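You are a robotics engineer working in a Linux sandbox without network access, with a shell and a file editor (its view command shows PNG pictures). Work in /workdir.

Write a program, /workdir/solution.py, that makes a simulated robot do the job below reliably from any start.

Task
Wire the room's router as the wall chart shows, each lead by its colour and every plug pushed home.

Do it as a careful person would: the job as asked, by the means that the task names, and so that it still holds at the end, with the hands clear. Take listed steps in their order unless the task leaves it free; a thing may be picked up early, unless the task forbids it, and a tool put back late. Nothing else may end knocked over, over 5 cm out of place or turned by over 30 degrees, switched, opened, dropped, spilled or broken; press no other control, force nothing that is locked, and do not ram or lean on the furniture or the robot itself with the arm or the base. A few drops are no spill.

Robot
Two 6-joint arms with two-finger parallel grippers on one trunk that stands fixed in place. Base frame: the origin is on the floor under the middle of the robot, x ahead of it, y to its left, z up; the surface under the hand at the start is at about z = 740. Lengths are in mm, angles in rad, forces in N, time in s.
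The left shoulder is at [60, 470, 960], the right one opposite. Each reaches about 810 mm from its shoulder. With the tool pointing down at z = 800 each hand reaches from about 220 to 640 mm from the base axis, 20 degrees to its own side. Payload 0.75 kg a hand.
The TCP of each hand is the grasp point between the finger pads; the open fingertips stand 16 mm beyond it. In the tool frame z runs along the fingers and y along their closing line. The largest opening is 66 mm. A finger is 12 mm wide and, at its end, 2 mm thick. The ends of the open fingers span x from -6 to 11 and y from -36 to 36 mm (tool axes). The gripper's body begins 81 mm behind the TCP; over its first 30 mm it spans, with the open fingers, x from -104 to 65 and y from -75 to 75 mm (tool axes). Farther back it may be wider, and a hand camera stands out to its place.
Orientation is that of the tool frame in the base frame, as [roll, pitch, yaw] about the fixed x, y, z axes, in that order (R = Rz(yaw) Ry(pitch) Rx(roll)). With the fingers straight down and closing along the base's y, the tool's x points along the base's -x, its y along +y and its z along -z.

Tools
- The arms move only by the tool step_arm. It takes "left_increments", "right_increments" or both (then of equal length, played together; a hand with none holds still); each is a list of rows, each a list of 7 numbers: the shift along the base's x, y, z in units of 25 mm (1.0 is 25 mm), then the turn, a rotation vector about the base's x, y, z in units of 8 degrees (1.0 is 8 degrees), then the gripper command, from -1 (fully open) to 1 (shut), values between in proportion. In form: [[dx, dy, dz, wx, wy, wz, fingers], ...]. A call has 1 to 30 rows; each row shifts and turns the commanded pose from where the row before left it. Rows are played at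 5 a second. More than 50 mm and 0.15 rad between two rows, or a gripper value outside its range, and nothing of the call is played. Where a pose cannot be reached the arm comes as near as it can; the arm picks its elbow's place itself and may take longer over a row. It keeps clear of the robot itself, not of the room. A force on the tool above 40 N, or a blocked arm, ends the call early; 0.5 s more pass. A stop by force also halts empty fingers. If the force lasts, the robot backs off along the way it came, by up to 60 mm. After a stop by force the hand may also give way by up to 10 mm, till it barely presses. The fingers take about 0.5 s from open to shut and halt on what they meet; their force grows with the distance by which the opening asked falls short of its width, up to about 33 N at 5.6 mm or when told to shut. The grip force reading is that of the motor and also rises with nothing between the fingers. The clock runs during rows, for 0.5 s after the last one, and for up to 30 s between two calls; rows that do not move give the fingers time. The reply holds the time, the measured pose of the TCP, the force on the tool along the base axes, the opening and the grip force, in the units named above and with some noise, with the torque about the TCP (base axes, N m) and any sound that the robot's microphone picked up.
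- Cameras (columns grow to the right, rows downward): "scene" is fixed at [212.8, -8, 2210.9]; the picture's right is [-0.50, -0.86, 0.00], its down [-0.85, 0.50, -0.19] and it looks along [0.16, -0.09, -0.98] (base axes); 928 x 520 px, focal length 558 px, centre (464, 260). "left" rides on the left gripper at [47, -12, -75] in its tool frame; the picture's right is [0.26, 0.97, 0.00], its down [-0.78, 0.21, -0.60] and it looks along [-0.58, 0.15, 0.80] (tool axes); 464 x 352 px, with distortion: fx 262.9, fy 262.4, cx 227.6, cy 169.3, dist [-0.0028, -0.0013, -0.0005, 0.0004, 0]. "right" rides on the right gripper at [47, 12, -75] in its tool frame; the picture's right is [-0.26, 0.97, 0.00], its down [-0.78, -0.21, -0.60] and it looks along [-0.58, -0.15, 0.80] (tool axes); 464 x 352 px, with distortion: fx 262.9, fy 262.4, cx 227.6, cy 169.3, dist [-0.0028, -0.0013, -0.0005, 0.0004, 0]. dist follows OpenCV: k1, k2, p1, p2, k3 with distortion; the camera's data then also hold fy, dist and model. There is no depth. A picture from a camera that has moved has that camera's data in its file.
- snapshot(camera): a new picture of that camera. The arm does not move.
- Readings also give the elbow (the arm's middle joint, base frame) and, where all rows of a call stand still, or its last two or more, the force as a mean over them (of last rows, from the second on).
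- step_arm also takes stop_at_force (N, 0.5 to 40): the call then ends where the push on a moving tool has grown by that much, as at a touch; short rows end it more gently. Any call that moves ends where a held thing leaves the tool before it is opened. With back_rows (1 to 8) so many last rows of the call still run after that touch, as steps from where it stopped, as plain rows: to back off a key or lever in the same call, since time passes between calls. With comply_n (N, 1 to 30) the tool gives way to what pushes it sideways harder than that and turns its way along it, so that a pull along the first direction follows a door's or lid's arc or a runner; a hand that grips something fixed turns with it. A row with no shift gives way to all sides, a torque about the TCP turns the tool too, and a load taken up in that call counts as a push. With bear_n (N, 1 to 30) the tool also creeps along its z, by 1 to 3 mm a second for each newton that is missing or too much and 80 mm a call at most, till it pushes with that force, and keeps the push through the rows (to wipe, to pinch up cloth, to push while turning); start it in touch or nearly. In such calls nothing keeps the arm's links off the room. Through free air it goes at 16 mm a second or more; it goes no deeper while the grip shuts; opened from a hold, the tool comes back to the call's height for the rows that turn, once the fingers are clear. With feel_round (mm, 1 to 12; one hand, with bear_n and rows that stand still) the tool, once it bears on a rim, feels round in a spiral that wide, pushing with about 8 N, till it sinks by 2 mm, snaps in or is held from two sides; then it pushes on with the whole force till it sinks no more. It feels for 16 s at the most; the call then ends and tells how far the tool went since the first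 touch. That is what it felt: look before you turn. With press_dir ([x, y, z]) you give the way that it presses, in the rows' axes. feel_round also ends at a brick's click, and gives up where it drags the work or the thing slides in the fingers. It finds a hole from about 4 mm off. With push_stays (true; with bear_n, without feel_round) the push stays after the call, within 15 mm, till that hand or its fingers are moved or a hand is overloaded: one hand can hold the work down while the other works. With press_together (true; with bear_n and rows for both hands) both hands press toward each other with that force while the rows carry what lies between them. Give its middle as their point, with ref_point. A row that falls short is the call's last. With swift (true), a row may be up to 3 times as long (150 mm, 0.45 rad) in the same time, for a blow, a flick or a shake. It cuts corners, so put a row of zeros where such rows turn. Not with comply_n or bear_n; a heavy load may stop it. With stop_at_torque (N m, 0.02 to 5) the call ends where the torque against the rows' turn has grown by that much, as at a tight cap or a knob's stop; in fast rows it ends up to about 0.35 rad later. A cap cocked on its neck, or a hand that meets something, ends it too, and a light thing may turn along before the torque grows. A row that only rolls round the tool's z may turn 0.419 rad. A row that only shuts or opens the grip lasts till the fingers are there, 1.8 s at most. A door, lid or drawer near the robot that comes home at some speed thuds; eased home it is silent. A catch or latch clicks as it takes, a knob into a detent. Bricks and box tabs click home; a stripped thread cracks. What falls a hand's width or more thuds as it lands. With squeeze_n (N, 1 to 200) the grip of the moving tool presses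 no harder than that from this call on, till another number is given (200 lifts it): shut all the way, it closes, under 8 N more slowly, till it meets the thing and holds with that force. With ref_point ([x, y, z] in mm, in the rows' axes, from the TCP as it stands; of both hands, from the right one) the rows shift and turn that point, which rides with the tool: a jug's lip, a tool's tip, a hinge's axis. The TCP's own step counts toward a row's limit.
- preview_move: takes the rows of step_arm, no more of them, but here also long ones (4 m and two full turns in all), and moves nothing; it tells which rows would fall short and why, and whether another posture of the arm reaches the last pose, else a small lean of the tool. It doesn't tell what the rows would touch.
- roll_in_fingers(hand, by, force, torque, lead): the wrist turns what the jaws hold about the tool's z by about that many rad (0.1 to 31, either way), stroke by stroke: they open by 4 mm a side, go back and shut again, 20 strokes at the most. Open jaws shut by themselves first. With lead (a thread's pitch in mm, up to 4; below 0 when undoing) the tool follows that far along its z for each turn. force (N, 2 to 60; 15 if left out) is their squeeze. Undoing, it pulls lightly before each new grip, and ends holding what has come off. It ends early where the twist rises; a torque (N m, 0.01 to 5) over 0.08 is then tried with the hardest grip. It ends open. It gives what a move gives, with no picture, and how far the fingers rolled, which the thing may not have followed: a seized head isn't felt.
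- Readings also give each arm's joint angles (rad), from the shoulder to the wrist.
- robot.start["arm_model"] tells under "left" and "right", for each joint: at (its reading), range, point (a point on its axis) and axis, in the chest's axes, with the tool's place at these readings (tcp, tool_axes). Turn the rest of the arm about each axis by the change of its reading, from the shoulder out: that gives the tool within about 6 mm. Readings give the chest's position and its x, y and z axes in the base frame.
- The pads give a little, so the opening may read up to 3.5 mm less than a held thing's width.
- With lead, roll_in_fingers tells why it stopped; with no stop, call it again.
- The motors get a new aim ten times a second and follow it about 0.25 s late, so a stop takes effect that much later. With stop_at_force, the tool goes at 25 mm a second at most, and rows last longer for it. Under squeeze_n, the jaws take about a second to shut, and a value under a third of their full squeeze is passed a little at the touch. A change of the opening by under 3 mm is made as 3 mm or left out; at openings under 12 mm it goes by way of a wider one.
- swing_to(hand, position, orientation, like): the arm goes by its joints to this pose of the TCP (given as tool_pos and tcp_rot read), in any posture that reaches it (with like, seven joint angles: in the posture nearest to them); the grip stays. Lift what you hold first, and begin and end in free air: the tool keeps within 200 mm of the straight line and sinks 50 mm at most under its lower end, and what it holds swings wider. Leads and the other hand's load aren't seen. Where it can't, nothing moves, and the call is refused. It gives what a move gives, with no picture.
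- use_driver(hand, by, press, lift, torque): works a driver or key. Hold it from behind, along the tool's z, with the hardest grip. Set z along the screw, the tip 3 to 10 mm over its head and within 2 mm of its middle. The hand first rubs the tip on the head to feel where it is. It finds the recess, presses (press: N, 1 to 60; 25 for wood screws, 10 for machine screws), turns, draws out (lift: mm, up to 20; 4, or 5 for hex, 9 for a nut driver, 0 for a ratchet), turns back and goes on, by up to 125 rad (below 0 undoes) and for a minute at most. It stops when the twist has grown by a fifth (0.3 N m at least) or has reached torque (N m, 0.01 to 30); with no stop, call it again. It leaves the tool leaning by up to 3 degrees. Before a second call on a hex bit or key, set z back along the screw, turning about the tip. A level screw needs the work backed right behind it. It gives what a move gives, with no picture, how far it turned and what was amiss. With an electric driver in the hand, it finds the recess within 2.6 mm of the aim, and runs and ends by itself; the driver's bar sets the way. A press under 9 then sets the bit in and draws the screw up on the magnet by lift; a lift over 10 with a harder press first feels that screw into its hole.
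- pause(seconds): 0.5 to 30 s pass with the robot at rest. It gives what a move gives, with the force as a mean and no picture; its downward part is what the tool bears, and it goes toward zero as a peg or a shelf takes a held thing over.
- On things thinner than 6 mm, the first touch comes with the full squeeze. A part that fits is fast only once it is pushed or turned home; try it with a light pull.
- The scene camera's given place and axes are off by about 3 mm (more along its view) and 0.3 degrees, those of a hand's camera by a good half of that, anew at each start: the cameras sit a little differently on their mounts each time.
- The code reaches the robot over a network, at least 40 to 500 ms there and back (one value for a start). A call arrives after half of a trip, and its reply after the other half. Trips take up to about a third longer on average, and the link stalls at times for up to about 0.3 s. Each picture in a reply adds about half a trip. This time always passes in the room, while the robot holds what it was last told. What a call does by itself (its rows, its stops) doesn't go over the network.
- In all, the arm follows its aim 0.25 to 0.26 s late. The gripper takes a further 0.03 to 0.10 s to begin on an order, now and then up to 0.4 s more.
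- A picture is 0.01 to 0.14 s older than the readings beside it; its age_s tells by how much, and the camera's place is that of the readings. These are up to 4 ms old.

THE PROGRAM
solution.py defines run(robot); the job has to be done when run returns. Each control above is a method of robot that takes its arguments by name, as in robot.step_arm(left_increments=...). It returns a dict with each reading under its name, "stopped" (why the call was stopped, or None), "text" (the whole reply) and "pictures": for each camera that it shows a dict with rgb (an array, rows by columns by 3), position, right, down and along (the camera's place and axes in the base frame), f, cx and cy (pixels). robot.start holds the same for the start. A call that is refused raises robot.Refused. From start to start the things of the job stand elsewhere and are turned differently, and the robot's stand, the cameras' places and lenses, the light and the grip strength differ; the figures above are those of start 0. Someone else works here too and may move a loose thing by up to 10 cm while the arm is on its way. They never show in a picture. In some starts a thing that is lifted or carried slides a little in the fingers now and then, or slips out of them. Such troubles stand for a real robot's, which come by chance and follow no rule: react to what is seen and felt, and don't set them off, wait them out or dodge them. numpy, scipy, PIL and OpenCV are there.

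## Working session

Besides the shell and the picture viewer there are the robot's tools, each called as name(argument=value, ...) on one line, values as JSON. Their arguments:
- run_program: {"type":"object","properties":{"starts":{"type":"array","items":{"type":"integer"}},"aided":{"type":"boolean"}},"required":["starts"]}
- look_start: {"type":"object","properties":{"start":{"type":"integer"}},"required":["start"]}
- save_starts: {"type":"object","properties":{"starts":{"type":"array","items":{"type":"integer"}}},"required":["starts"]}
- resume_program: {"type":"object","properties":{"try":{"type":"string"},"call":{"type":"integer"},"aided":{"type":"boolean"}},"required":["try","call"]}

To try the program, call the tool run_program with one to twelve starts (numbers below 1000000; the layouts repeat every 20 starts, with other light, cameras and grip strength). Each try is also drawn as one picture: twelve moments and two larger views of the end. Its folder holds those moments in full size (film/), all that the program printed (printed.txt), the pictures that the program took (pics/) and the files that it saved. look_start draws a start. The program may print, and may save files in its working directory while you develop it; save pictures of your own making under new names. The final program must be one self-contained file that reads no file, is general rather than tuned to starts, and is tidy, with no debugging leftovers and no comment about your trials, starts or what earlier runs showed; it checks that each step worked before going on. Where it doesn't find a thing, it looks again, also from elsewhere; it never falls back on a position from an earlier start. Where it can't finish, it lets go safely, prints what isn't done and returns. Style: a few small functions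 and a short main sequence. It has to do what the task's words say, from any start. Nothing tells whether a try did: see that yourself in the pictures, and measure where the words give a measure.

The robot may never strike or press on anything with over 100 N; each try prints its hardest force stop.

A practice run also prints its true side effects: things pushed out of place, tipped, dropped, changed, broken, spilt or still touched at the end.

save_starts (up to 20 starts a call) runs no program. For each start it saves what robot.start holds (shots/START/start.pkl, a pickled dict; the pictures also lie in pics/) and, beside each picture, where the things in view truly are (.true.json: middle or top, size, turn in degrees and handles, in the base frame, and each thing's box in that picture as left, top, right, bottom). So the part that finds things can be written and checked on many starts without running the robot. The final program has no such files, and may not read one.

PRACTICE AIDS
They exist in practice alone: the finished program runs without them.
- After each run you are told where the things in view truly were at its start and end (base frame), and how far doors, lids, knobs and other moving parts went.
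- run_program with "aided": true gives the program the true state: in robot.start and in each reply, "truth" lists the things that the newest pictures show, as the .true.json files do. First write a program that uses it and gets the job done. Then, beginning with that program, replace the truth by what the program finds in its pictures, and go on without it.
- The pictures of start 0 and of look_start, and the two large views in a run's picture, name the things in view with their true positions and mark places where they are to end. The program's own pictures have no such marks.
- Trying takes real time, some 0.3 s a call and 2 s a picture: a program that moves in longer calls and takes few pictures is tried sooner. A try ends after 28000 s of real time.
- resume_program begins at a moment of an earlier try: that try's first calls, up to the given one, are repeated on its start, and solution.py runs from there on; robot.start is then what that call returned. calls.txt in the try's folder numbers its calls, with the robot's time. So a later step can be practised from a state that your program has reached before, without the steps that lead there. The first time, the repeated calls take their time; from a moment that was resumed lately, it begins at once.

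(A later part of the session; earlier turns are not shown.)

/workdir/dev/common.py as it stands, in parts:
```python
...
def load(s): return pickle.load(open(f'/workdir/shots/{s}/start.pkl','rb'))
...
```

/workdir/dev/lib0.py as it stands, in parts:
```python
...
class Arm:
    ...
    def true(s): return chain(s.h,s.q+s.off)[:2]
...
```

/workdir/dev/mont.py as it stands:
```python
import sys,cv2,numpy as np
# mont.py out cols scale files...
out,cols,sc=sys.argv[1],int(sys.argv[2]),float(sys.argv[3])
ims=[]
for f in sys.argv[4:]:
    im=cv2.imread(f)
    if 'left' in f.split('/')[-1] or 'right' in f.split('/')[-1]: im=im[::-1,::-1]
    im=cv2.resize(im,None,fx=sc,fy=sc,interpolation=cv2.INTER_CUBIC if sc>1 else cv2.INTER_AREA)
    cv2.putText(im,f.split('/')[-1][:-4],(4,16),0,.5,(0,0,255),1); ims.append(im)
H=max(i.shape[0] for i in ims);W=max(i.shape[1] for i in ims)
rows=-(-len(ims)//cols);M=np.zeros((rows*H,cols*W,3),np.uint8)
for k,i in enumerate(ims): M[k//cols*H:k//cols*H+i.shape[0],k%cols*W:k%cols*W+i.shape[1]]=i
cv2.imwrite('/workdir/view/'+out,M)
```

run_program(starts=[0,4,12,16,9,7], aided=true)

```text
start 0: the program ran to its end; ended at 48 s after 40 calls; force stops 0; side effects: none; picture: runs/010_start0/film.png
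truly, at the start (base frame, mm): blue lead middle [310.0, -274.0, 744.0]; blue plug middle [447.0, -223.0, 747.0], turned -88.0 degrees; blue plug middle [419.0, -339.0, 747.0], turned -92.0 degrees; black lead middle [329.0, -70.0, 743.0]; black plug middle [457.0, -27.0, 747.0], turned -98.0 degrees; black plug middle [441.0, -146.0, 747.0], turned -98.0 degrees; green lead middle [362.0, 180.0, 743.0]; green plug middle [492.0, 225.0, 747.0], turned -97.0 degrees; green plug middle [478.0, 106.0, 747.0], turned -97.0 degrees; yellow lead middle [282.0, -398.0, 744.0]; yellow plug middle [405.0, -387.0, 747.0], turned -116.0 degrees; yellow plug middle [388.0, -503.0, 747.0], turned -115.0 degrees
truly, at the end (base frame, mm): blue lead middle [310.0, -274.0, 744.0]; blue plug middle [447.0, -223.0, 747.0], turned -88.0 degrees; blue plug middle [419.0, -339.0, 747.0], turned -92.0 degrees; black lead middle [329.0, -70.0, 743.0]; black plug middle [457.0, -27.0, 747.0], turned -98.0 degrees; black plug middle [441.0, -146.0, 747.0], turned -98.0 degrees; green lead middle [362.0, 180.0, 743.0]; green plug middle [492.0, 225.0, 747.0], turned -97.0 degrees; green plug middle [478.0, 106.0, 747.0], turned -97.0 degrees; yellow lead middle [282.0, -398.0, 744.0]; yellow plug middle [405.0, -387.0, 747.0], turned -116.0 degrees; yellow plug middle [388.0, -503.0, 747.0], turned -115.0 degrees
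[]

start 4: the program ran to its end; ended at 56 s after 40 calls; force stops 0; side effects: none; picture: runs/010_start4/film.png
truly, at the start (base frame, mm): blue lead middle [317.0, -94.0, 743.0]; blue plug middle [423.0, -7.0, 747.0], turned -77.0 degrees; blue plug middle [451.0, -124.0, 747.0], turned -77.0 degrees; black lead middle [301.0, 111.0, 743.0]; black plug middle [408.0, 195.0, 747.0], turned -78.0 degrees; black plug middle [433.0, 78.0, 747.0], turned -78.0 degrees; green lead middle [358.0, 402.0, 743.0]; green plug middle [495.0, 408.0, 747.0], turned -113.0 degrees; green plug middle [447.0, 298.0, 747.0], turned -113.0 degrees; yellow lead middle [268.0, -290.0, 743.0]; yellow plug middle [366.0, -194.0, 747.0], turned -72.0 degrees; yellow plug middle [404.0, -308.0, 747.0], turned -72.0 degrees
truly, at the end (base frame, mm): blue lead middle [317.0, -94.0, 743.0]; blue plug middle [423.0, -7.0, 747.0], turned -77.0 degrees; blue plug middle [451.0, -124.0, 747.0], turned -77.0 degrees; black lead middle [301.0, 111.0, 743.0]; black plug middle [408.0, 195.0, 747.0], turned -78.0 degrees; black plug middle [433.0, 78.0, 747.0], turned -78.0 degrees; green lead middle [358.0, 402.0, 743.0]; green plug middle [495.0, 408.0, 747.0], turned -113.0 degrees; green plug middle [447.0, 298.0, 747.0], turned -113.0 degrees; yellow lead middle [268.0, -290.0, 743.0]; yellow plug middle [366.0, -194.0, 747.0], turned -72.0 degrees; yellow plug middle [404.0, -308.0, 747.0], turned -72.0 degrees
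[]

start 12: the program ran to its end; ended at 50 s after 40 calls; force stops 0; side effects: none; picture: runs/010_start12/film.png
truly, at the start (base frame, mm): blue lead middle [338.0, -89.0, 743.0]; blue plug middle [448.0, -7.0, 747.0], turned -80.0 degrees; blue plug middle [470.0, -125.0, 747.0], turned -80.0 degrees; black lead middle [277.0, 176.0, 743.0]; black plug middle [410.0, 150.0, 747.0], turned -127.0 degrees; black plug middle [338.0, 54.0, 747.0], turned -127.0 degrees; green lead middle [297.0, 380.0, 743.0]; green plug middle [430.0, 414.0, 747.0], turned -101.0 degrees; green plug middle [406.0, 297.0, 747.0], turned -101.0 degrees; yellow lead middle [306.0, -315.0, 743.0]; yellow plug middle [400.0, -215.0, 747.0], turned -69.0 degrees; yellow plug middle [442.0, -327.0, 747.0], turned -69.0 degrees
truly, at the end (base frame, mm): blue lead middle [338.0, -89.0, 743.0]; blue plug middle [470.0, -125.0, 747.0], turned -80.0 degrees; black lead middle [277.0, 176.0, 743.0]; black plug middle [410.0, 150.0, 747.0], turned -127.0 degrees; black plug middle [338.0, 54.0, 747.0], turned -127.0 degrees; green lead middle [297.0, 380.0, 743.0]; green plug middle [430.0, 414.0, 747.0], turned -101.0 degrees; green plug middle [406.0, 297.0, 747.0], turned -101.0 degrees; yellow lead middle [306.0, -315.0, 743.0]; yellow plug middle [400.0, -215.0, 747.0], turned -69.0 degrees; yellow plug middle [442.0, -327.0, 747.0], turned -69.0 degrees
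[]

start 16: the program ran to its end; ended at 51 s after 40 calls; force stops 0; side effects: none; picture: runs/010_start16/film.png
truly, at the start (base frame, mm): blue lead middle [304.0, -274.0, 743.0]; blue plug middle [388.0, -165.0, 747.0], turned -63.0 degrees; blue plug middle [442.0, -272.0, 747.0], turned -63.0 degrees; black lead middle [390.0, 6.0, 743.0]; black plug middle [524.0, -14.0, 747.0], turned -124.0 degrees; black plug middle [457.0, -114.0, 747.0], turned -126.0 degrees; green lead middle [309.0, -16.0, 744.0]; green plug middle [387.0, 99.0, 747.0], turned -58.0 degrees; green plug middle [442.0, -1.0, 747.0], turned -58.0 degrees; yellow lead middle [319.0, -454.0, 743.0]; yellow plug middle [447.0, -403.0, 747.0], turned -94.0 degrees; yellow plug middle [438.0, -523.0, 747.0], turned -94.0 degrees
truly, at the end (base frame, mm): blue lead middle [304.0, -274.0, 743.0]; blue plug middle [388.0, -165.0, 747.0], turned -63.0 degrees; blue plug middle [442.0, -272.0, 747.0], turned -63.0 degrees; black lead middle [390.0, 6.0, 743.0]; black plug middle [524.0, -14.0, 747.0], turned -124.0 degrees; black plug middle [457.0, -114.0, 747.0], turned -126.0 degrees; green lead middle [309.0, -16.0, 744.0]; green plug middle [387.0, 99.0, 747.0], turned -58.0 degrees; green plug middle [442.0, -1.0, 747.0], turned -58.0 degrees; yellow lead middle [319.0, -454.0, 743.0]; yellow plug middle [447.0, -403.0, 747.0], turned -94.0 degrees; yellow plug middle [438.0, -523.0, 747.0], turned -94.0 degrees
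[]

start 9: the program ran to its end; ended at 56 s after 40 calls; force stops 0; side effects: none; picture: runs/010_start9/film.png
truly, at the start (base frame, mm): blue lead middle [295.0, -191.0, 744.0]; blue plug middle [384.0, -87.0, 747.0], turned -66.0 degrees; blue plug middle [433.0, -197.0, 747.0], turned -67.0 degrees; black lead middle [345.0, -24.0, 743.0]; black plug middle [411.0, 92.0, 747.0], turned -54.0 degrees; black plug middle [481.0, -5.0, 747.0], turned -54.0 degrees; green lead middle [285.0, 279.0, 743.0]; green plug middle [421.0, 265.0, 747.0], turned -121.0 degrees; green plug middle [359.0, 163.0, 747.0], turned -121.0 degrees; yellow lead middle [380.0, -219.0, 743.0]; yellow plug middle [515.0, -196.0, 747.0], turned -106.0 degrees; yellow plug middle [481.0, -312.0, 747.0], turned -106.0 degrees
truly, at the end (base frame, mm): blue lead middle [295.0, -191.0, 744.0]; blue plug middle [384.0, -87.0, 747.0], turned -66.0 degrees; blue plug middle [433.0, -197.0, 747.0], turned -67.0 degrees; black lead middle [345.0, -24.0, 743.0]; black plug middle [411.0, 92.0, 747.0], turned -54.0 degrees; black plug middle [481.0, -5.0, 747.0], turned -54.0 degrees; green lead middle [285.0, 279.0, 743.0]; green plug middle [421.0, 265.0, 747.0], turned -121.0 degrees; green plug middle [359.0, 163.0, 747.0], turned -121.0 degrees; yellow lead middle [380.0, -219.0, 743.0]; yellow plug middle [515.0, -196.0, 747.0], turned -106.0 degrees; yellow plug middle [481.0, -312.0, 747.0], turned -106.0 degrees
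[]

start 7: the program ran to its end; ended at 46 s after 40 calls; force stops 0; side effects: none; picture: runs/010_start7/film.png
truly, at the start (base frame, mm): blue lead middle [295.0, -171.0, 743.0]; blue plug middle [407.0, -92.0, 747.0], turned -81.0 degrees; blue plug middle [426.0, -210.0, 747.0], turned -81.0 degrees; black lead middle [311.0, 43.0, 744.0]; black plug middle [418.0, 119.0, 747.0], turned -84.0 degrees; black plug middle [444.0, 1.0, 747.0], turned -83.0 degrees; green lead middle [266.0, 156.0, 743.0]; green plug middle [403.0, 167.0, 747.0], turned -112.0 degrees; green plug middle [356.0, 52.0, 747.0], turned -111.0 degrees; yellow lead middle [359.0, -446.0, 743.0]; yellow plug middle [454.0, -347.0, 747.0], turned -70.0 degrees; yellow plug middle [495.0, -459.0, 747.0], turned -70.0 degrees
truly, at the end (base frame, mm): blue lead middle [295.0, -171.0, 743.0]; blue plug middle [407.0, -92.0, 747.0], turned -81.0 degrees; blue plug middle [426.0, -210.0, 747.0], turned -81.0 degrees; black lead middle [311.0, 43.0, 744.0]; black plug middle [418.0, 119.0, 747.0], turned -84.0 degrees; black plug middle [444.0, 1.0, 747.0], turned -83.0 degrees; green lead middle [266.0, 156.0, 743.0]; green plug middle [403.0, 167.0, 747.0], turned -112.0 degrees; green plug middle [356.0, 52.0, 747.0], turned -111.0 degrees; yellow lead middle [359.0, -446.0, 743.0]; yellow plug middle [454.0, -347.0, 747.0], turned -70.0 degrees; yellow plug middle [495.0, -459.0, 747.0], turned -70.0 degrees
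[]
```

```bash
cd /workdir; d=runs/010_start16; python3 dev/mont.py m.png 5 .75 $(ls $d/pics/*.png | tail -18)
```

```text
(no output)
```

View /workdir/view/m.png

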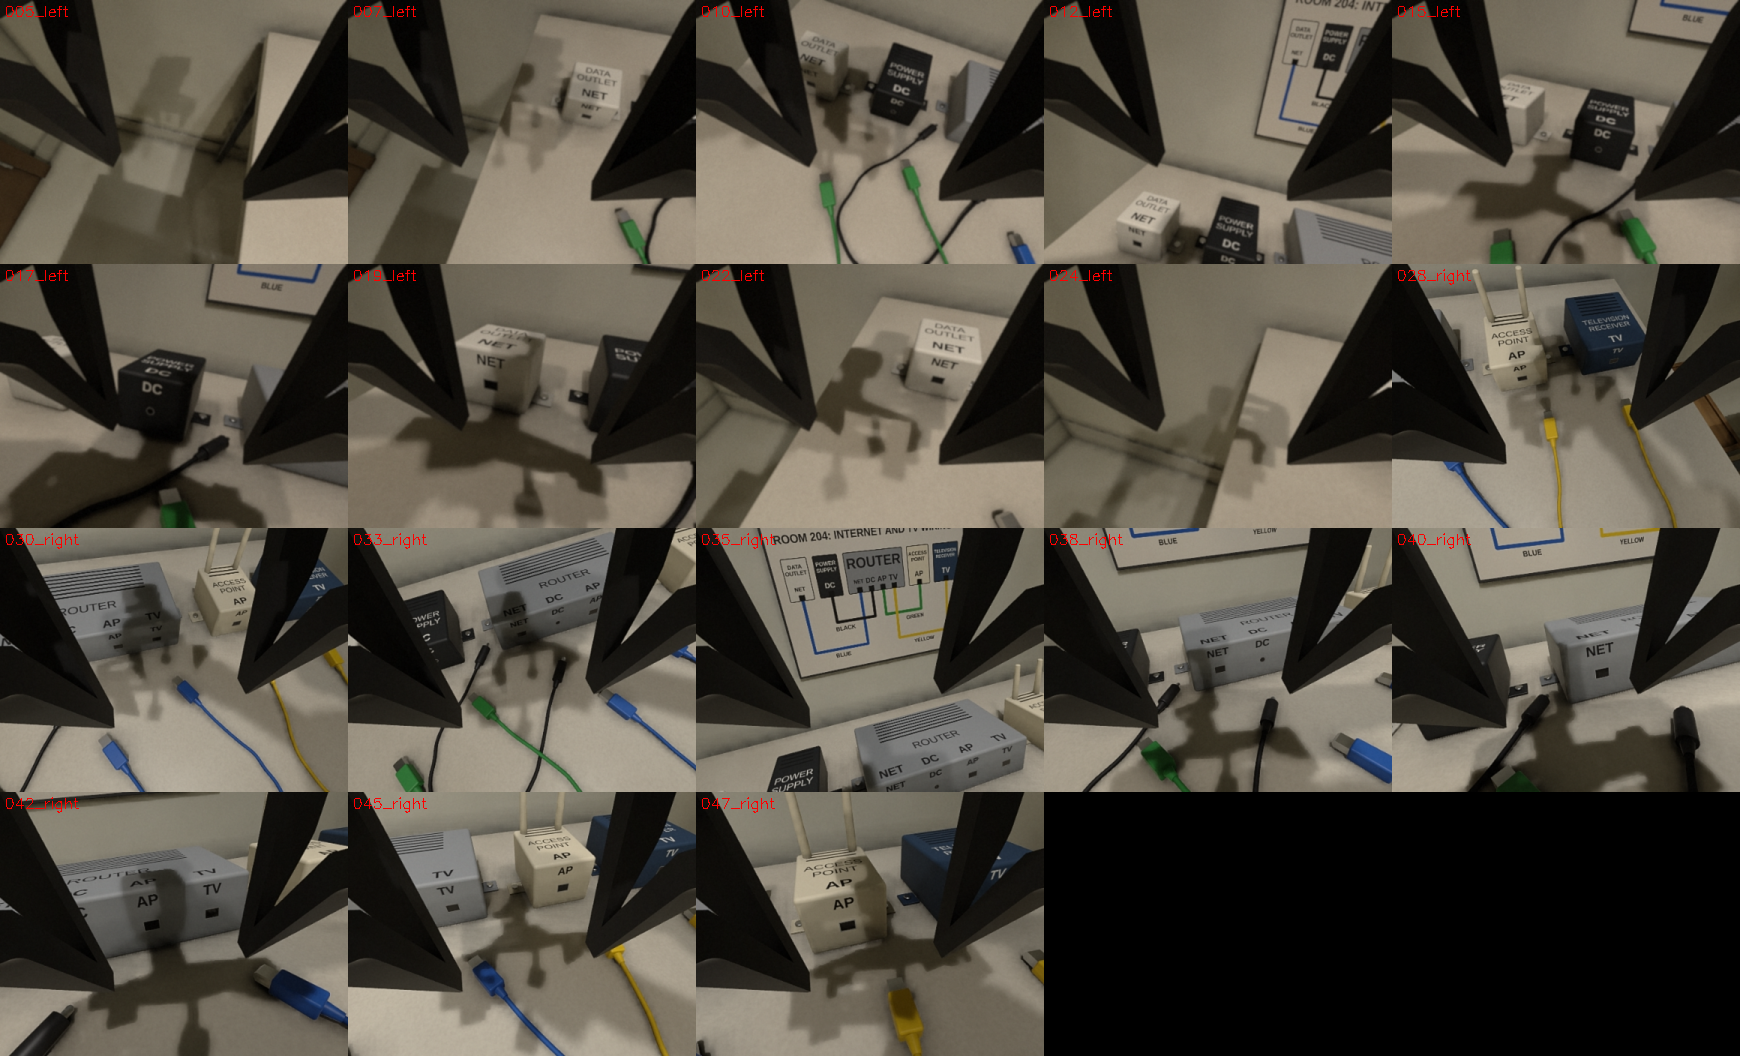

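```bash
cd /workdir && ls && ls dev runs view | head -100 && cat dev/lib0.py && cat dev/common.py && cat dev/mont.py
```

```text
dev
pics
runs
shots
solution.py
start0
view
dev:
common.py
f1.py
f2.py
f3.py
lib0.py
mont.py
top.npy
v1.py
v2.py
v3.py
v4.py
v5.py
v6.py
v7.py
v8.py

runs:
002_start0
003_start0
004_start0
005_start0
005_start12
005_start4
006_start0
007_start0
008_start0
009_start0
010_start0
010_start12
010_start16
010_start4
010_start7
010_start9

view:
m.png
sc0.png
sc1.png
sc2.png
sc3.png
sc4.png
import numpy as np, pickle, time
from scipy.spatial.transform import Rotation as Rot
DOWN=np.diag([-1.,1,-1])
def tool(yaw=0,tilt=0,roll=0): return Rot.from_euler('ZXY',[yaw,roll,-tilt],degrees=True).as_matrix()@DOWN
def pose(r,h): return np.array(r[h+'_tool_pos']), Rot.from_euler('xyz',r[h+'_tcp_rot']).as_matrix()
class B:
    def __init__(s,robot):
        s.robot=robot; s.r=robot.start; s.log=[]
        s.cmd={h:list(pose(s.r,h)) for h in ('left','right')}; s.g={'left':-1,'right':-1}
    def go(s,h,p,R=None,g=None,step=25,hold=0,quiet=False,**kw):
        if g is not None: s.g[h]=g
        g=s.g[h]
        if R is None: R=s.cmd[h][1]
        d=np.array(p)-s.cmd[h][0]; w=Rot.from_matrix(R@s.cmd[h][1].T).as_rotvec()
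        n=int(max(1,np.ceil(np.linalg.norm(d)/step),np.ceil(np.linalg.norm(w)/.1)))
        rows=[[*(d/n/25),*(np.degrees(w)/n/8),g]]*n+[[0]*6+[g]]*hold
        r=s.r=s.robot.step_arm(**{h+'_increments':rows},**kw)
        s.cmd[h]=[np.array(p,float),R]
        q,Q=pose(r,h)
        if not quiet: print(h,np.round(p,1),'err',np.round(q-p,1),np.round(np.degrees(Rot.from_matrix(Q@R.T).as_rotvec()),2),r['stopped'],r[h+'_ft_force'],r[h+'_width'],r['time'],[l for l in r['text'].split('\n') if ':' not in l or 'reach' in l or 'sound' in l])
        r['cmd']=(h,np.array(p,float),R); s.log.append(r); return r
    def snap(s,c):
        x=s.robot.snapshot(camera=c); x['state']={k:v for k,v in s.r.items() if k not in('pictures','truth')}; s.log.append(x); return x
    def done(s): pickle.dump(s.log,open('log.pkl','wb'))
SH={'left':np.array([60,470,960.]),'right':np.array([60,-470,960.])}
L1,L2,L3=305.94,300.,200.
CX=np.array([[0,0,1.],[0,1,0],[-1,0,0]])
def ik(h,p,R):
    w=p-L3*R[:,2]-SH[h]; a=np.arctan2(w[1],w[0]); r=np.linalg.norm(w); e=np.arcsin(w[2]/r)
    if r>L1+L2: return None
    up=e+np.arccos((L1**2+r*r-L2**2)/(2*L1*r)); fo=e-np.arccos((L2**2+r*r-L1**2)/(2*L2*r))
    F=Rot.from_euler('ZY',[a,-fo]).as_matrix()
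    return np.r_[a,-up,up-fo,Rot.from_matrix(F.T@R@CX.T).as_euler('XYX')]
def chain(h,q):
    p=SH[h].copy(); R=np.eye(3); P=[];A=[]
    for qi,ax,l in zip(q,(2,1,1,0,1,0),(0,L1,L2,0,0,L3)):
        P.append(p);A.append(R[:,ax]); R=R@Rot.from_rotvec(np.eye(3)[ax]*qi).as_matrix(); p=p+l*R[:,0]
    A=np.array(A); J=np.vstack([np.cross(A,p-np.array(P)).T,A.T])
    return p,R@CX,J
def plug(r,near):
    ps=[t for t in r['truth'] if 'plug' in t['name']]
    return min(ps,key=lambda t:np.linalg.norm(np.array(t['centre'])-near))
def grab(b,h,P,yaw,tilt):
    T=tool(yaw,tilt,0); P=np.array(P,float); tip=T@np.array([2.5,0,12])
    b.go(h,P-tip+[-10,0,80],T,quiet=True); b.go(h,P-tip+[0,0,25],T,g=-.3,quiet=True); b.snap(h)
    f0=None
    for dz in range(14,-16,-2):
        r=b.go(h,P-tip+[0,0,dz],T,quiet=True)
        if dz<12 and r[h+'_ft_force'][2]>7: break
    b.go(h,b.cmd[h][0]+[0,0,4],T,g=1,hold=4,quiet=True)
    b.go(h,b.cmd[h][0]+[0,0,45],T); s=b.snap(h); return plug(s,P)
BAND=np.array([.0015,.011,.008,.002,.003,.001])
K=np.array([80,250,250,60,150,15.])
class Arm:
    def __init__(s,b,h,off):
        s.b=b;s.h=h;s.off=np.radians(off);s.lag=np.zeros(6);s.g=-1
    @property
    def q(s): return ik(s.h,*pose(s.b.r,s.h))
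    def true(s): return chain(s.h,s.q+s.off)[:2]
    def shift(s,dc,hold=0,step=25,**kw):
        q=s.q; p0,R0,_=chain(s.h,q+s.lag); p1,R1,_=chain(s.h,q+s.lag+dc)
        d=p1-p0; w=Rot.from_matrix(R1@R0.T).as_rotvec()
        n=int(max(1,np.ceil(np.linalg.norm(d)/step),np.ceil(np.linalg.norm(w)/.1)))
        rows=[[*(d/n/25),*(np.degrees(w)/n/8),s.g]]*n+[[0]*6+[s.g]]*hold
        r=s.b.r=s.b.robot.step_arm(**{s.h+'_increments':rows},**kw); s.b.log.append(r)
        s.lag=s.lag+dc-(s.q-q)
        return r
    def move(s,p,R,tol=2,n=3,**kw):
        for i in range(n):
            m=ik(s.h,np.array(p,float),R)-s.off-s.q
            want=np.where(abs(m)>3e-4,np.sign(m)*BAND,s.lag)
            s.shift(m+want-s.lag,**kw); s.lag=np.clip(s.lag,-BAND,BAND)
            e=s.true()[0]-p
            print('   mv',i,np.round(e,2),np.round(np.degrees(Rot.from_matrix(s.true()[1]@R.T).as_rotvec()),2))
            if np.linalg.norm(e)<tol: break
    def grip(s,g,hold=3,**kw):
        s.g=g; return s.shift(np.zeros(6),hold=hold,**kw)
def extra(r): return [l for l in r['text'].split('\n') if not any(l.startswith(k) for k in('left_','right_','time','chest','left joints','right joints'))]
import pickle, json, numpy as np, cv2
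def load(s): return pickle.load(open(f'/workdir/shots/{s}/start.pkl','rb'))
def proj(c,P):
    d=np.asarray(P,float)-c['position']
    z=d@c['along']
    return np.stack([c['cx']+c['f']*(d@c['right'])/z, c['cy']+c.get('fy',c['f'])*(d@c['down'])/z],-1)
def rect(c,o,u,v,w,h,interp=cv2.INTER_CUBIC):
    X,Y=np.meshgrid(np.arange(w),np.arange(h))
    P=np.asarray(o,float)+X[...,None]*np.asarray(u,float)+Y[...,None]*np.asarray(v,float)
    p=proj(c,P).astype(np.float32)
    return cv2.remap(c['rgb'],p[...,0],p[...,1],interp)
def save(n,rgb): cv2.imwrite('/workdir/view/'+n,np.ascontiguousarray(rgb[...,::-1]))
from lib0 import *
OFF={(0,'right'):[-.74,.24,-.96,.48,2.7,-4.59],(0,'left'):[.17,.47,-.63,.44,1.48,1.54],(4,'right'):[.94,-.27,.64,-2.11,-1.4,2.28],(4,'left'):[.12,-.41,.44,-1.1,-1.22,-3.43],(12,'right'):[-.81,.04,-.23,1.19,1.1,-1.3],(12,'left'):[.5,-.75,.53,-1.86,-.91,.84]}
def truecam(x,off):
    h,c=list(x['pictures'].items())[0]; p,R=pose(x['state'],h); P,Q,_=chain(h,ik(h,p,R)+np.radians(off)); D=Q@R.T
    return dict(c,position=P+D@(c['position']-p),right=D@c['right'],down=D@c['down'],along=D@c['along'])
import sys,cv2,numpy as np
# mont.py out cols scale files...
out,cols,sc=sys.argv[1],int(sys.argv[2]),float(sys.argv[3])
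ims=[]
for f in sys.argv[4:]:
    im=cv2.imread(f)
    if 'left' in f.split('/')[-1] or 'right' in f.split('/')[-1]: im=im[::-1,::-1]
    im=cv2.resize(im,None,fx=sc,fy=sc,interpolation=cv2.INTER_CUBIC if sc>1 else cv2.INTER_AREA)
    cv2.putText(im,f.split('/')[-1][:-4],(4,16),0,.5,(0,0,255),1); ims.append(im)
H=max(i.shape[0] for i in ims);W=max(i.shape[1] for i in ims)
rows=-(-len(ims)//cols);M=np.zeros((rows*H,cols*W,3),np.uint8)
for k,i in enumerate(ims): M[k//cols*H:k//cols*H+i.shape[0],k%cols*W:k%cols*W+i.shape[1]]=i
cv2.imwrite('/workdir/view/'+out,M)
```

```bash
cd /workdir && cat solution.py | tail -60; ls shots/0 shots/0/pics; cat shots/0/pics/*scene*.true.json | head -c 3000
```

```text
    for qi,ax,l in zip(q,(2,1,1,0,1,0),(0,L1,L2,0,0,L3)):
        P.append(p);A.append(R[:,ax]); R=R@Rot.from_rotvec(np.eye(3)[ax]*qi).as_matrix(); p=p+l*R[:,0]
    A=np.array(A); J=np.vstack([np.cross(A,p-np.array(P)).T,A.T])
    return p,R@CX,J
def plug(r,near):
    ps=[t for t in r['truth'] if 'plug' in t['name']]
    return min(ps,key=lambda t:np.linalg.norm(np.array(t['centre'])-near))
def grab(b,h,P,yaw,tilt):
    T=tool(yaw,tilt,0); P=np.array(P,float); tip=T@np.array([2.5,0,12])
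    b.go(h,P-tip+[-10,0,80],T,quiet=True); b.go(h,P-tip+[0,0,25],T,g=-.3,quiet=True); b.snap(h)
    f0=None
    for dz in range(14,-16,-2):
        r=b.go(h,P-tip+[0,0,dz],T,quiet=True)
        if dz<12 and r[h+'_ft_force'][2]>7: break
    b.go(h,b.cmd[h][0]+[0,0,4],T,g=1,hold=4,quiet=True)
    b.go(h,b.cmd[h][0]+[0,0,45],T); s=b.snap(h); return plug(s,P)
BAND=np.array([.0015,.011,.008,.002,.003,.001])
K=np.array([80,250,250,60,150,15.])
class Arm:
    def __init__(s,b,h,off):
        s.b=b;s.h=h;s.off=np.radians(off);s.lag=np.zeros(6);s.g=-1
    @property
    def q(s): return ik(s.h,*pose(s.b.r,s.h))
    def true(s): return chain(s.h,s.q+s.off)[:2]
    def shift(s,dc,hold=0,step=25,**kw):
        q=s.q; p0,R0,_=chain(s.h,q+s.lag); p1,R1,_=chain(s.h,q+s.lag+dc)
        d=p1-p0; w=Rot.from_matrix(R1@R0.T).as_rotvec()
        n=int(max(1,np.ceil(np.linalg.norm(d)/step),np.ceil(np.linalg.norm(w)/.1)))
        rows=[[*(d/n/25),*(np.degrees(w)/n/8),s.g]]*n+[[0]*6+[s.g]]*hold
        r=s.b.r=s.b.robot.step_arm(**{s.h+'_increments':rows},**kw); s.b.log.append(r)
        s.lag=s.lag+dc-(s.q-q)
        return r
    def move(s,p,R,tol=2,n=3,**kw):
        for i in range(n):
            m=ik(s.h,np.array(p,float),R)-s.off-s.q
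            want=np.where(abs(m)>3e-4,np.sign(m)*BAND,s.lag)
            s.shift(m+want-s.lag,**kw); s.lag=np.clip(s.lag,-BAND,BAND)
            e=s.true()[0]-p
            print('   mv',i,np.round(e,2),np.round(np.degrees(Rot.from_matrix(s.true()[1]@R.T).as_rotvec()),2))
            if np.linalg.norm(e)<tol: break
    def grip(s,g,hold=3,**kw):
        s.g=g; return s.shift(np.zeros(6),hold=hold,**kw)
def extra(r): return [l for l in r['text'].split('\n') if not any(l.startswith(k) for k in('left_','right_','time','chest','left joints','right joints'))]
def run(robot):
    b=B(robot)
    def go(h,p,R):
        assert ik(h,np.array(p,float),R) is not None
        b.go(h,p,R,hold=1,quiet=True); b.snap(h)
    b.go('left',[380,330,960],tool(0,0),quiet=True); b.go('right',[380,-330,960],tool(0,0),quiet=True)
    for h,s in (('left',1),('right',-1)):
        go(h,[390,s*400,930],tool(0,-10)); go(h,[390,s*230,930],tool(0,-10)); go(h,[380,s*60,920],tool(0,-5,-s*10))
        go(h,[420,s*60,1000],tool(0,35))
        go(h,[400,s*60,850],tool(0,20))
        go(h,[450,s*20-20,815],tool(0,30))
        go(h,[450,s*160-40,815],tool(0,20))
        go(h,[400,s*260-40,850],tool(0,5))
        go(h,[450,s*350-40,815],tool(0,12))
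        b.go(h,[380,s*330,960],tool(0,0),quiet=True)
    print([l for r in b.log for l in extra(r) if l!='taken'])
    b.done()
shots/0:
pics
start.pkl

shots/0/pics:
000_left.json
000_left.png
000_left.true.json
000_right.json
000_right.png
000_right.true.json
000_scene.json
000_scene.png
000_scene.true.json
{"time_s": 0.0, "things": [{"name": "blue lead", "centre": [310.0, -274.0, 744.0], "corners": [[395.0, -338.0, 747.0], [422.0, -224.0, 747.0], [267.0, -223.0, 742.0], [244.0, -314.0, 748.0]], "top_z": 748.0, "box": [491, 247, 557, 313]}, {"name": "blue plug", "centre": [447.0, -223.0, 747.0], "size": [16.0, 14.0, 53.0], "yaw": -88.0, "tilt": 90, "foot_top_z": [740.0, 754.0], "box": [479, 242, 492, 260]}, {"name": "blue plug", "centre": [419.0, -339.0, 747.0], "size": [16.0, 14.0, 53.0], "yaw": -92.0, "tilt": 90, "foot_top_z": [740.0, 754.0], "box": [522, 229, 535, 248]}, {"name": "black lead", "centre": [329.0, -70.0, 743.0], "corners": [[419.0, -143.0, 747.0], [435.0, -24.0, 747.0], [276.0, -17.0, 742.0], [277.0, -116.0, 742.0]], "top_z": 747.0, "box": [432, 276, 486, 348]}, {"name": "black plug", "centre": [457.0, -27.0, 747.0], "size": [14.0, 14.0, 50.0], "yaw": -98.0, "tilt": 90, "foot_top_z": [740.0, 754.0], "box": [416, 276, 424, 288]}, {"name": "black plug", "centre": [441.0, -146.0, 747.0], "size": [14.0, 14.0, 50.0], "yaw": -98.0, "tilt": 90, "foot_top_z": [740.0, 754.0], "box": [458, 259, 467, 276]}, {"name": "green lead", "centre": [362.0, 180.0, 743.0], "corners": [[453.0, 109.0, 747.0], [468.0, 228.0, 747.0], [309.0, 232.0, 742.0], [302.0, 145.0, 742.0]], "top_z": 747.0, "box": [333, 312, 392, 386]}, {"name": "green plug", "centre": [492.0, 225.0, 747.0], "size": [16.0, 14.0, 53.0], "yaw": -97.0, "tilt": 90, "foot_top_z": [740.0, 754.0], "box": [325, 311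, 336, 330]}, {"name": "green plug", "centre": [478.0, 106.0, 747.0], "size": [16.0, 14.0, 53.0], "yaw": -97.0, "tilt": 90, "foot_top_z": [740.0, 754.0], "box": [367, 293, 378, 312]}, {"name": "yellow lead", "centre": [282.0, -398.0, 744.0], "corners": [[366.0, -492.0, 747.0], [383.0, -377.0, 748.0], [239.0, -334.0, 742.0], [223.0, -428.0, 742.0]], "top_z": 748.0, "box": [547, 228, 598, 302]}, {"name": "yellow plug", "centre": [405.0, -387.0, 747.0], "size": [16.0, 14.0, 53.0], "yaw": -116.0, "tilt": 88, "foot_top_z": [740.0, 755.0], "box": [543, 225, 551, 244]}, {"name": "yellow plug", "centre": [388.0, -503.0, 747.0], "size": [16.0, 14.0, 53.0], "yaw": -115.0, "tilt": 90, "foot_top_z": [740.0, 754.0], "box": [583, 219, 590, 229]}]}
```

View /workdir/start0/pics/000_scene.png

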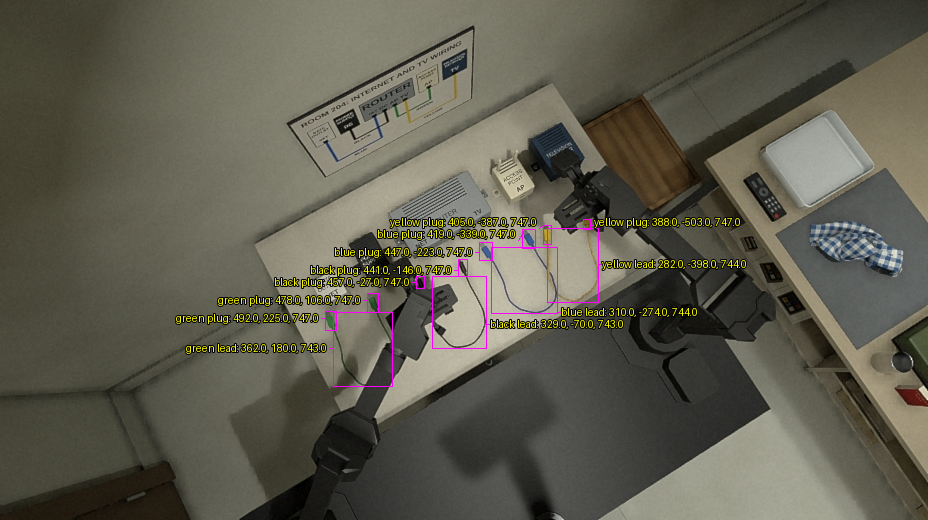

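```bash
cd /workdir && ls runs/010_start0 runs/010_start0/pics | head -60; python dev/mont.py m.png 5 0.75 $(ls runs/010_start0/pics/*.png | grep -v 000_ | head -20)
```

```text
runs/010_start0:
calls.txt
film
film.png
log.pkl
pics
printed.txt
solution.py

runs/010_start0/pics:
000_left.json
000_left.png
000_right.json
000_right.png
000_scene.json
000_scene.png
005_left.json
005_left.png
007_left.json
007_left.png
009_left.json
009_left.png
012_left.json
012_left.png
014_left.json
014_left.png
016_left.json
016_left.png
019_left.json
019_left.png
021_left.json
021_left.png
023_left.json
023_left.png
027_right.json
027_right.png
029_right.json
029_right.png
032_right.json
032_right.png
034_right.json
034_right.png
036_right.json
036_right.png
039_right.json
039_right.png
041_right.json
041_right.png
044_right.json
044_right.png
046_right.json
046_right.png
```

View /workdir/view/m.png

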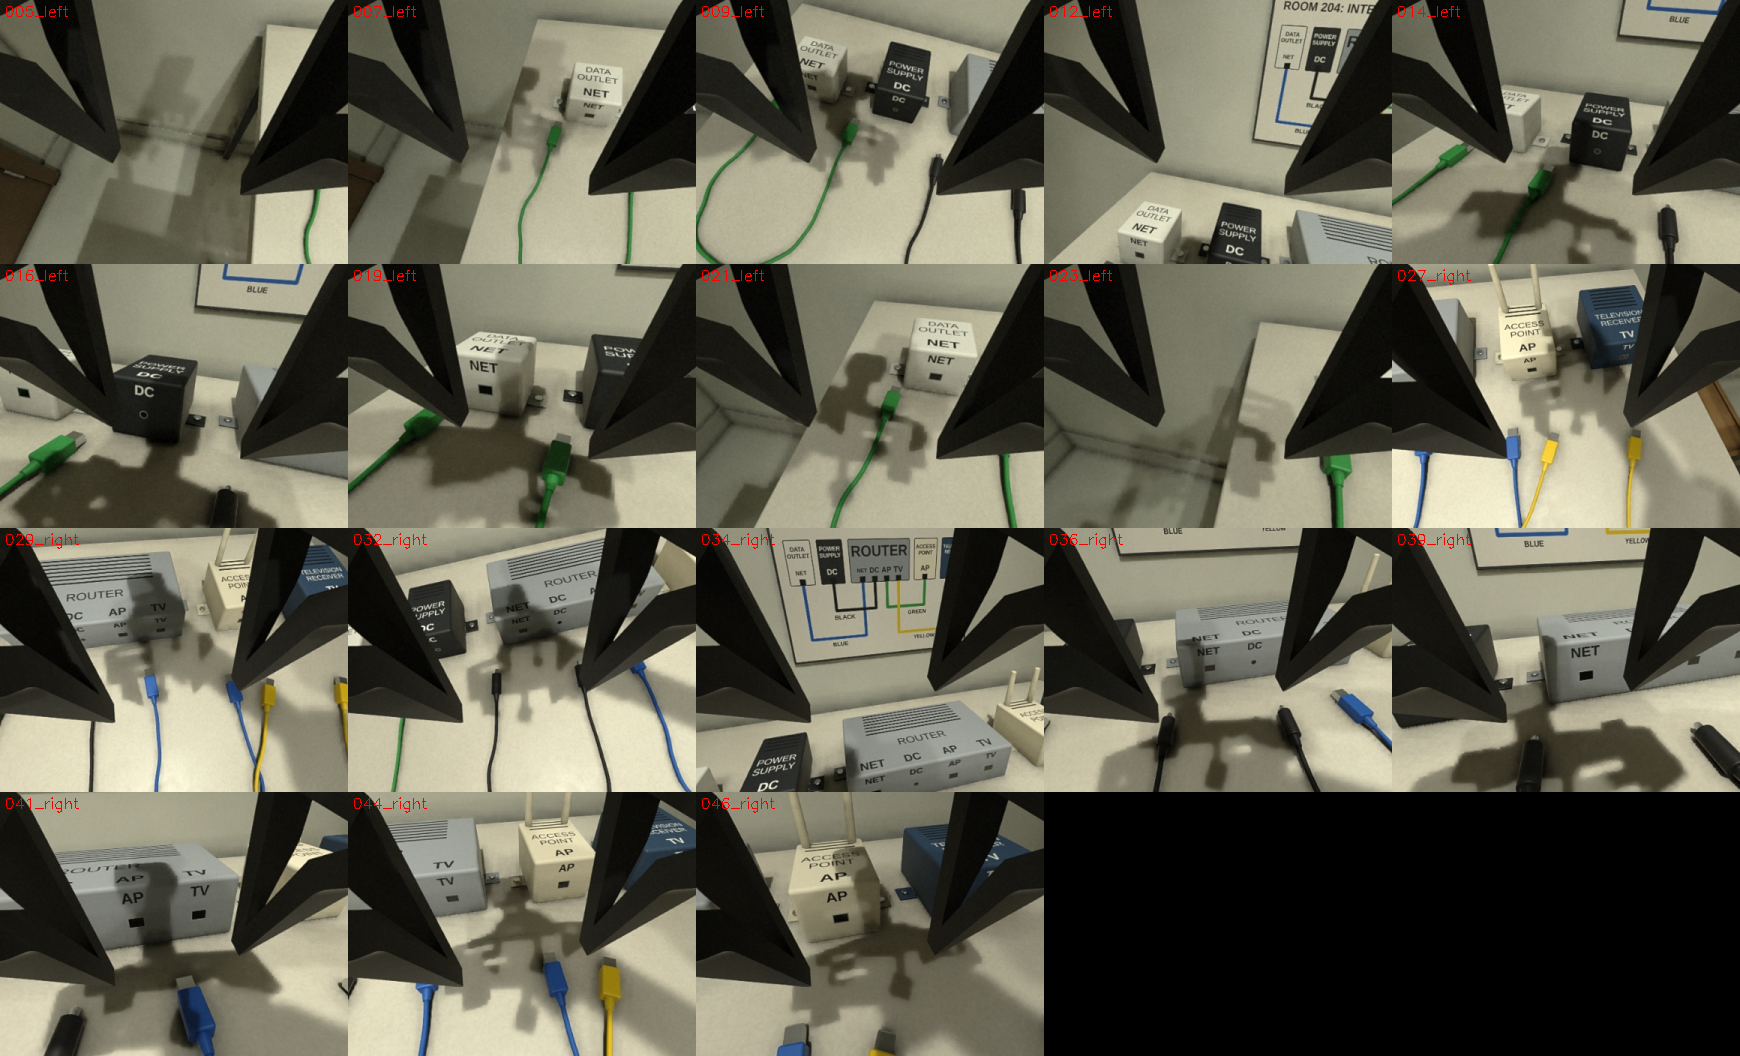

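```bash
cd /workdir && cat > dev/lay.py <<'E'
import json,numpy as np,cv2
Y0=[-165,35,-67,-66,34,-11,25,-67,-56,-55,-15,34,30,-68,-71,-63,-166,-25,-55,-157]
COL={'blue':(255,80,0),'green':(0,160,0),'yellow':(0,200,220),'black':(0,0,0)}
M=np.full((5*200,4*480,3),255,np.uint8)
for s in range(20):
    T=json.load(open(f'shots/{s}/pics/000_scene.true.json'))['things']
    im=np.full((200,480,3),235,np.uint8)
    f=lambda x,y:(int(240-(y-Y0[s])/2),int((590-x)/2))
    for y,w in((345,70),(215,70),(0,240),(-215,72),(-360,100)): cv2.rectangle(im,f(525,Y0[s]+y+w/2),f(580,Y0[s]+y-w/2),(150,150,150),-1)
    cv2.line(im,f(230,0),f(525,0),(200,200,255))
    for t in T:
        c=COL[t['name'].split()[0]]
        if 'plug' in t['name']:
            a=np.radians(t['yaw']+90);d=np.array([np.cos(a),np.sin(a)])*22;p=np.array(t['centre'][:2])
            cv2.line(im,f(*(p-d)),f(*(p+d)),c,7)
            if t['centre'][2]>748 or abs(t['tilt']-90)>3: print(s,t['name'],t['centre'],t['tilt'])
        else:
            q=[f(*k[:2]) for k in t['corners']]
            cv2.polylines(im,[np.array([q[1],q[2],q[3],q[0]])],False,c,1)
    cv2.putText(im,str(s),(5,20),0,.7,(0,0,255),2);cv2.rectangle(im,(0,0),(479,199),(0,0,0))
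    M[s//4*200:s//4*200+200,s%4*480:s%4*480+480]=im
cv2.imwrite('view/m.png',M)
E
python dev/lay.py; ls runs/007_start0/pics runs/009_start0/pics runs/006_start0/pics; python dev/mont.py m2.png 3 1.3 $(ls runs/006_start0/pics/*right.png | tail -3) $(ls runs/009_start0/pics/*right.png | tail -3)
```

```text
runs/006_start0/pics:
000_left.json
000_left.png
000_right.json
000_right.png
000_scene.json
000_scene.png
008_right.json
008_right.png
013_right.json
013_right.png
023_right.json
023_right.png
028_right.json
028_right.png
038_right.json
038_right.png

runs/007_start0/pics:
036_right.json
036_right.png
043_right.json
043_right.png
046_right.json
046_right.png
062_right.json
062_right.png
065_right.json
065_right.png
081_right.json
081_right.png
084_right.json
084_right.png

runs/009_start0/pics:
036_right.json
036_right.png
043_right.json
043_right.png
061_right.json
061_right.png
083_right.json
083_right.png
087_right.json
087_right.png
```

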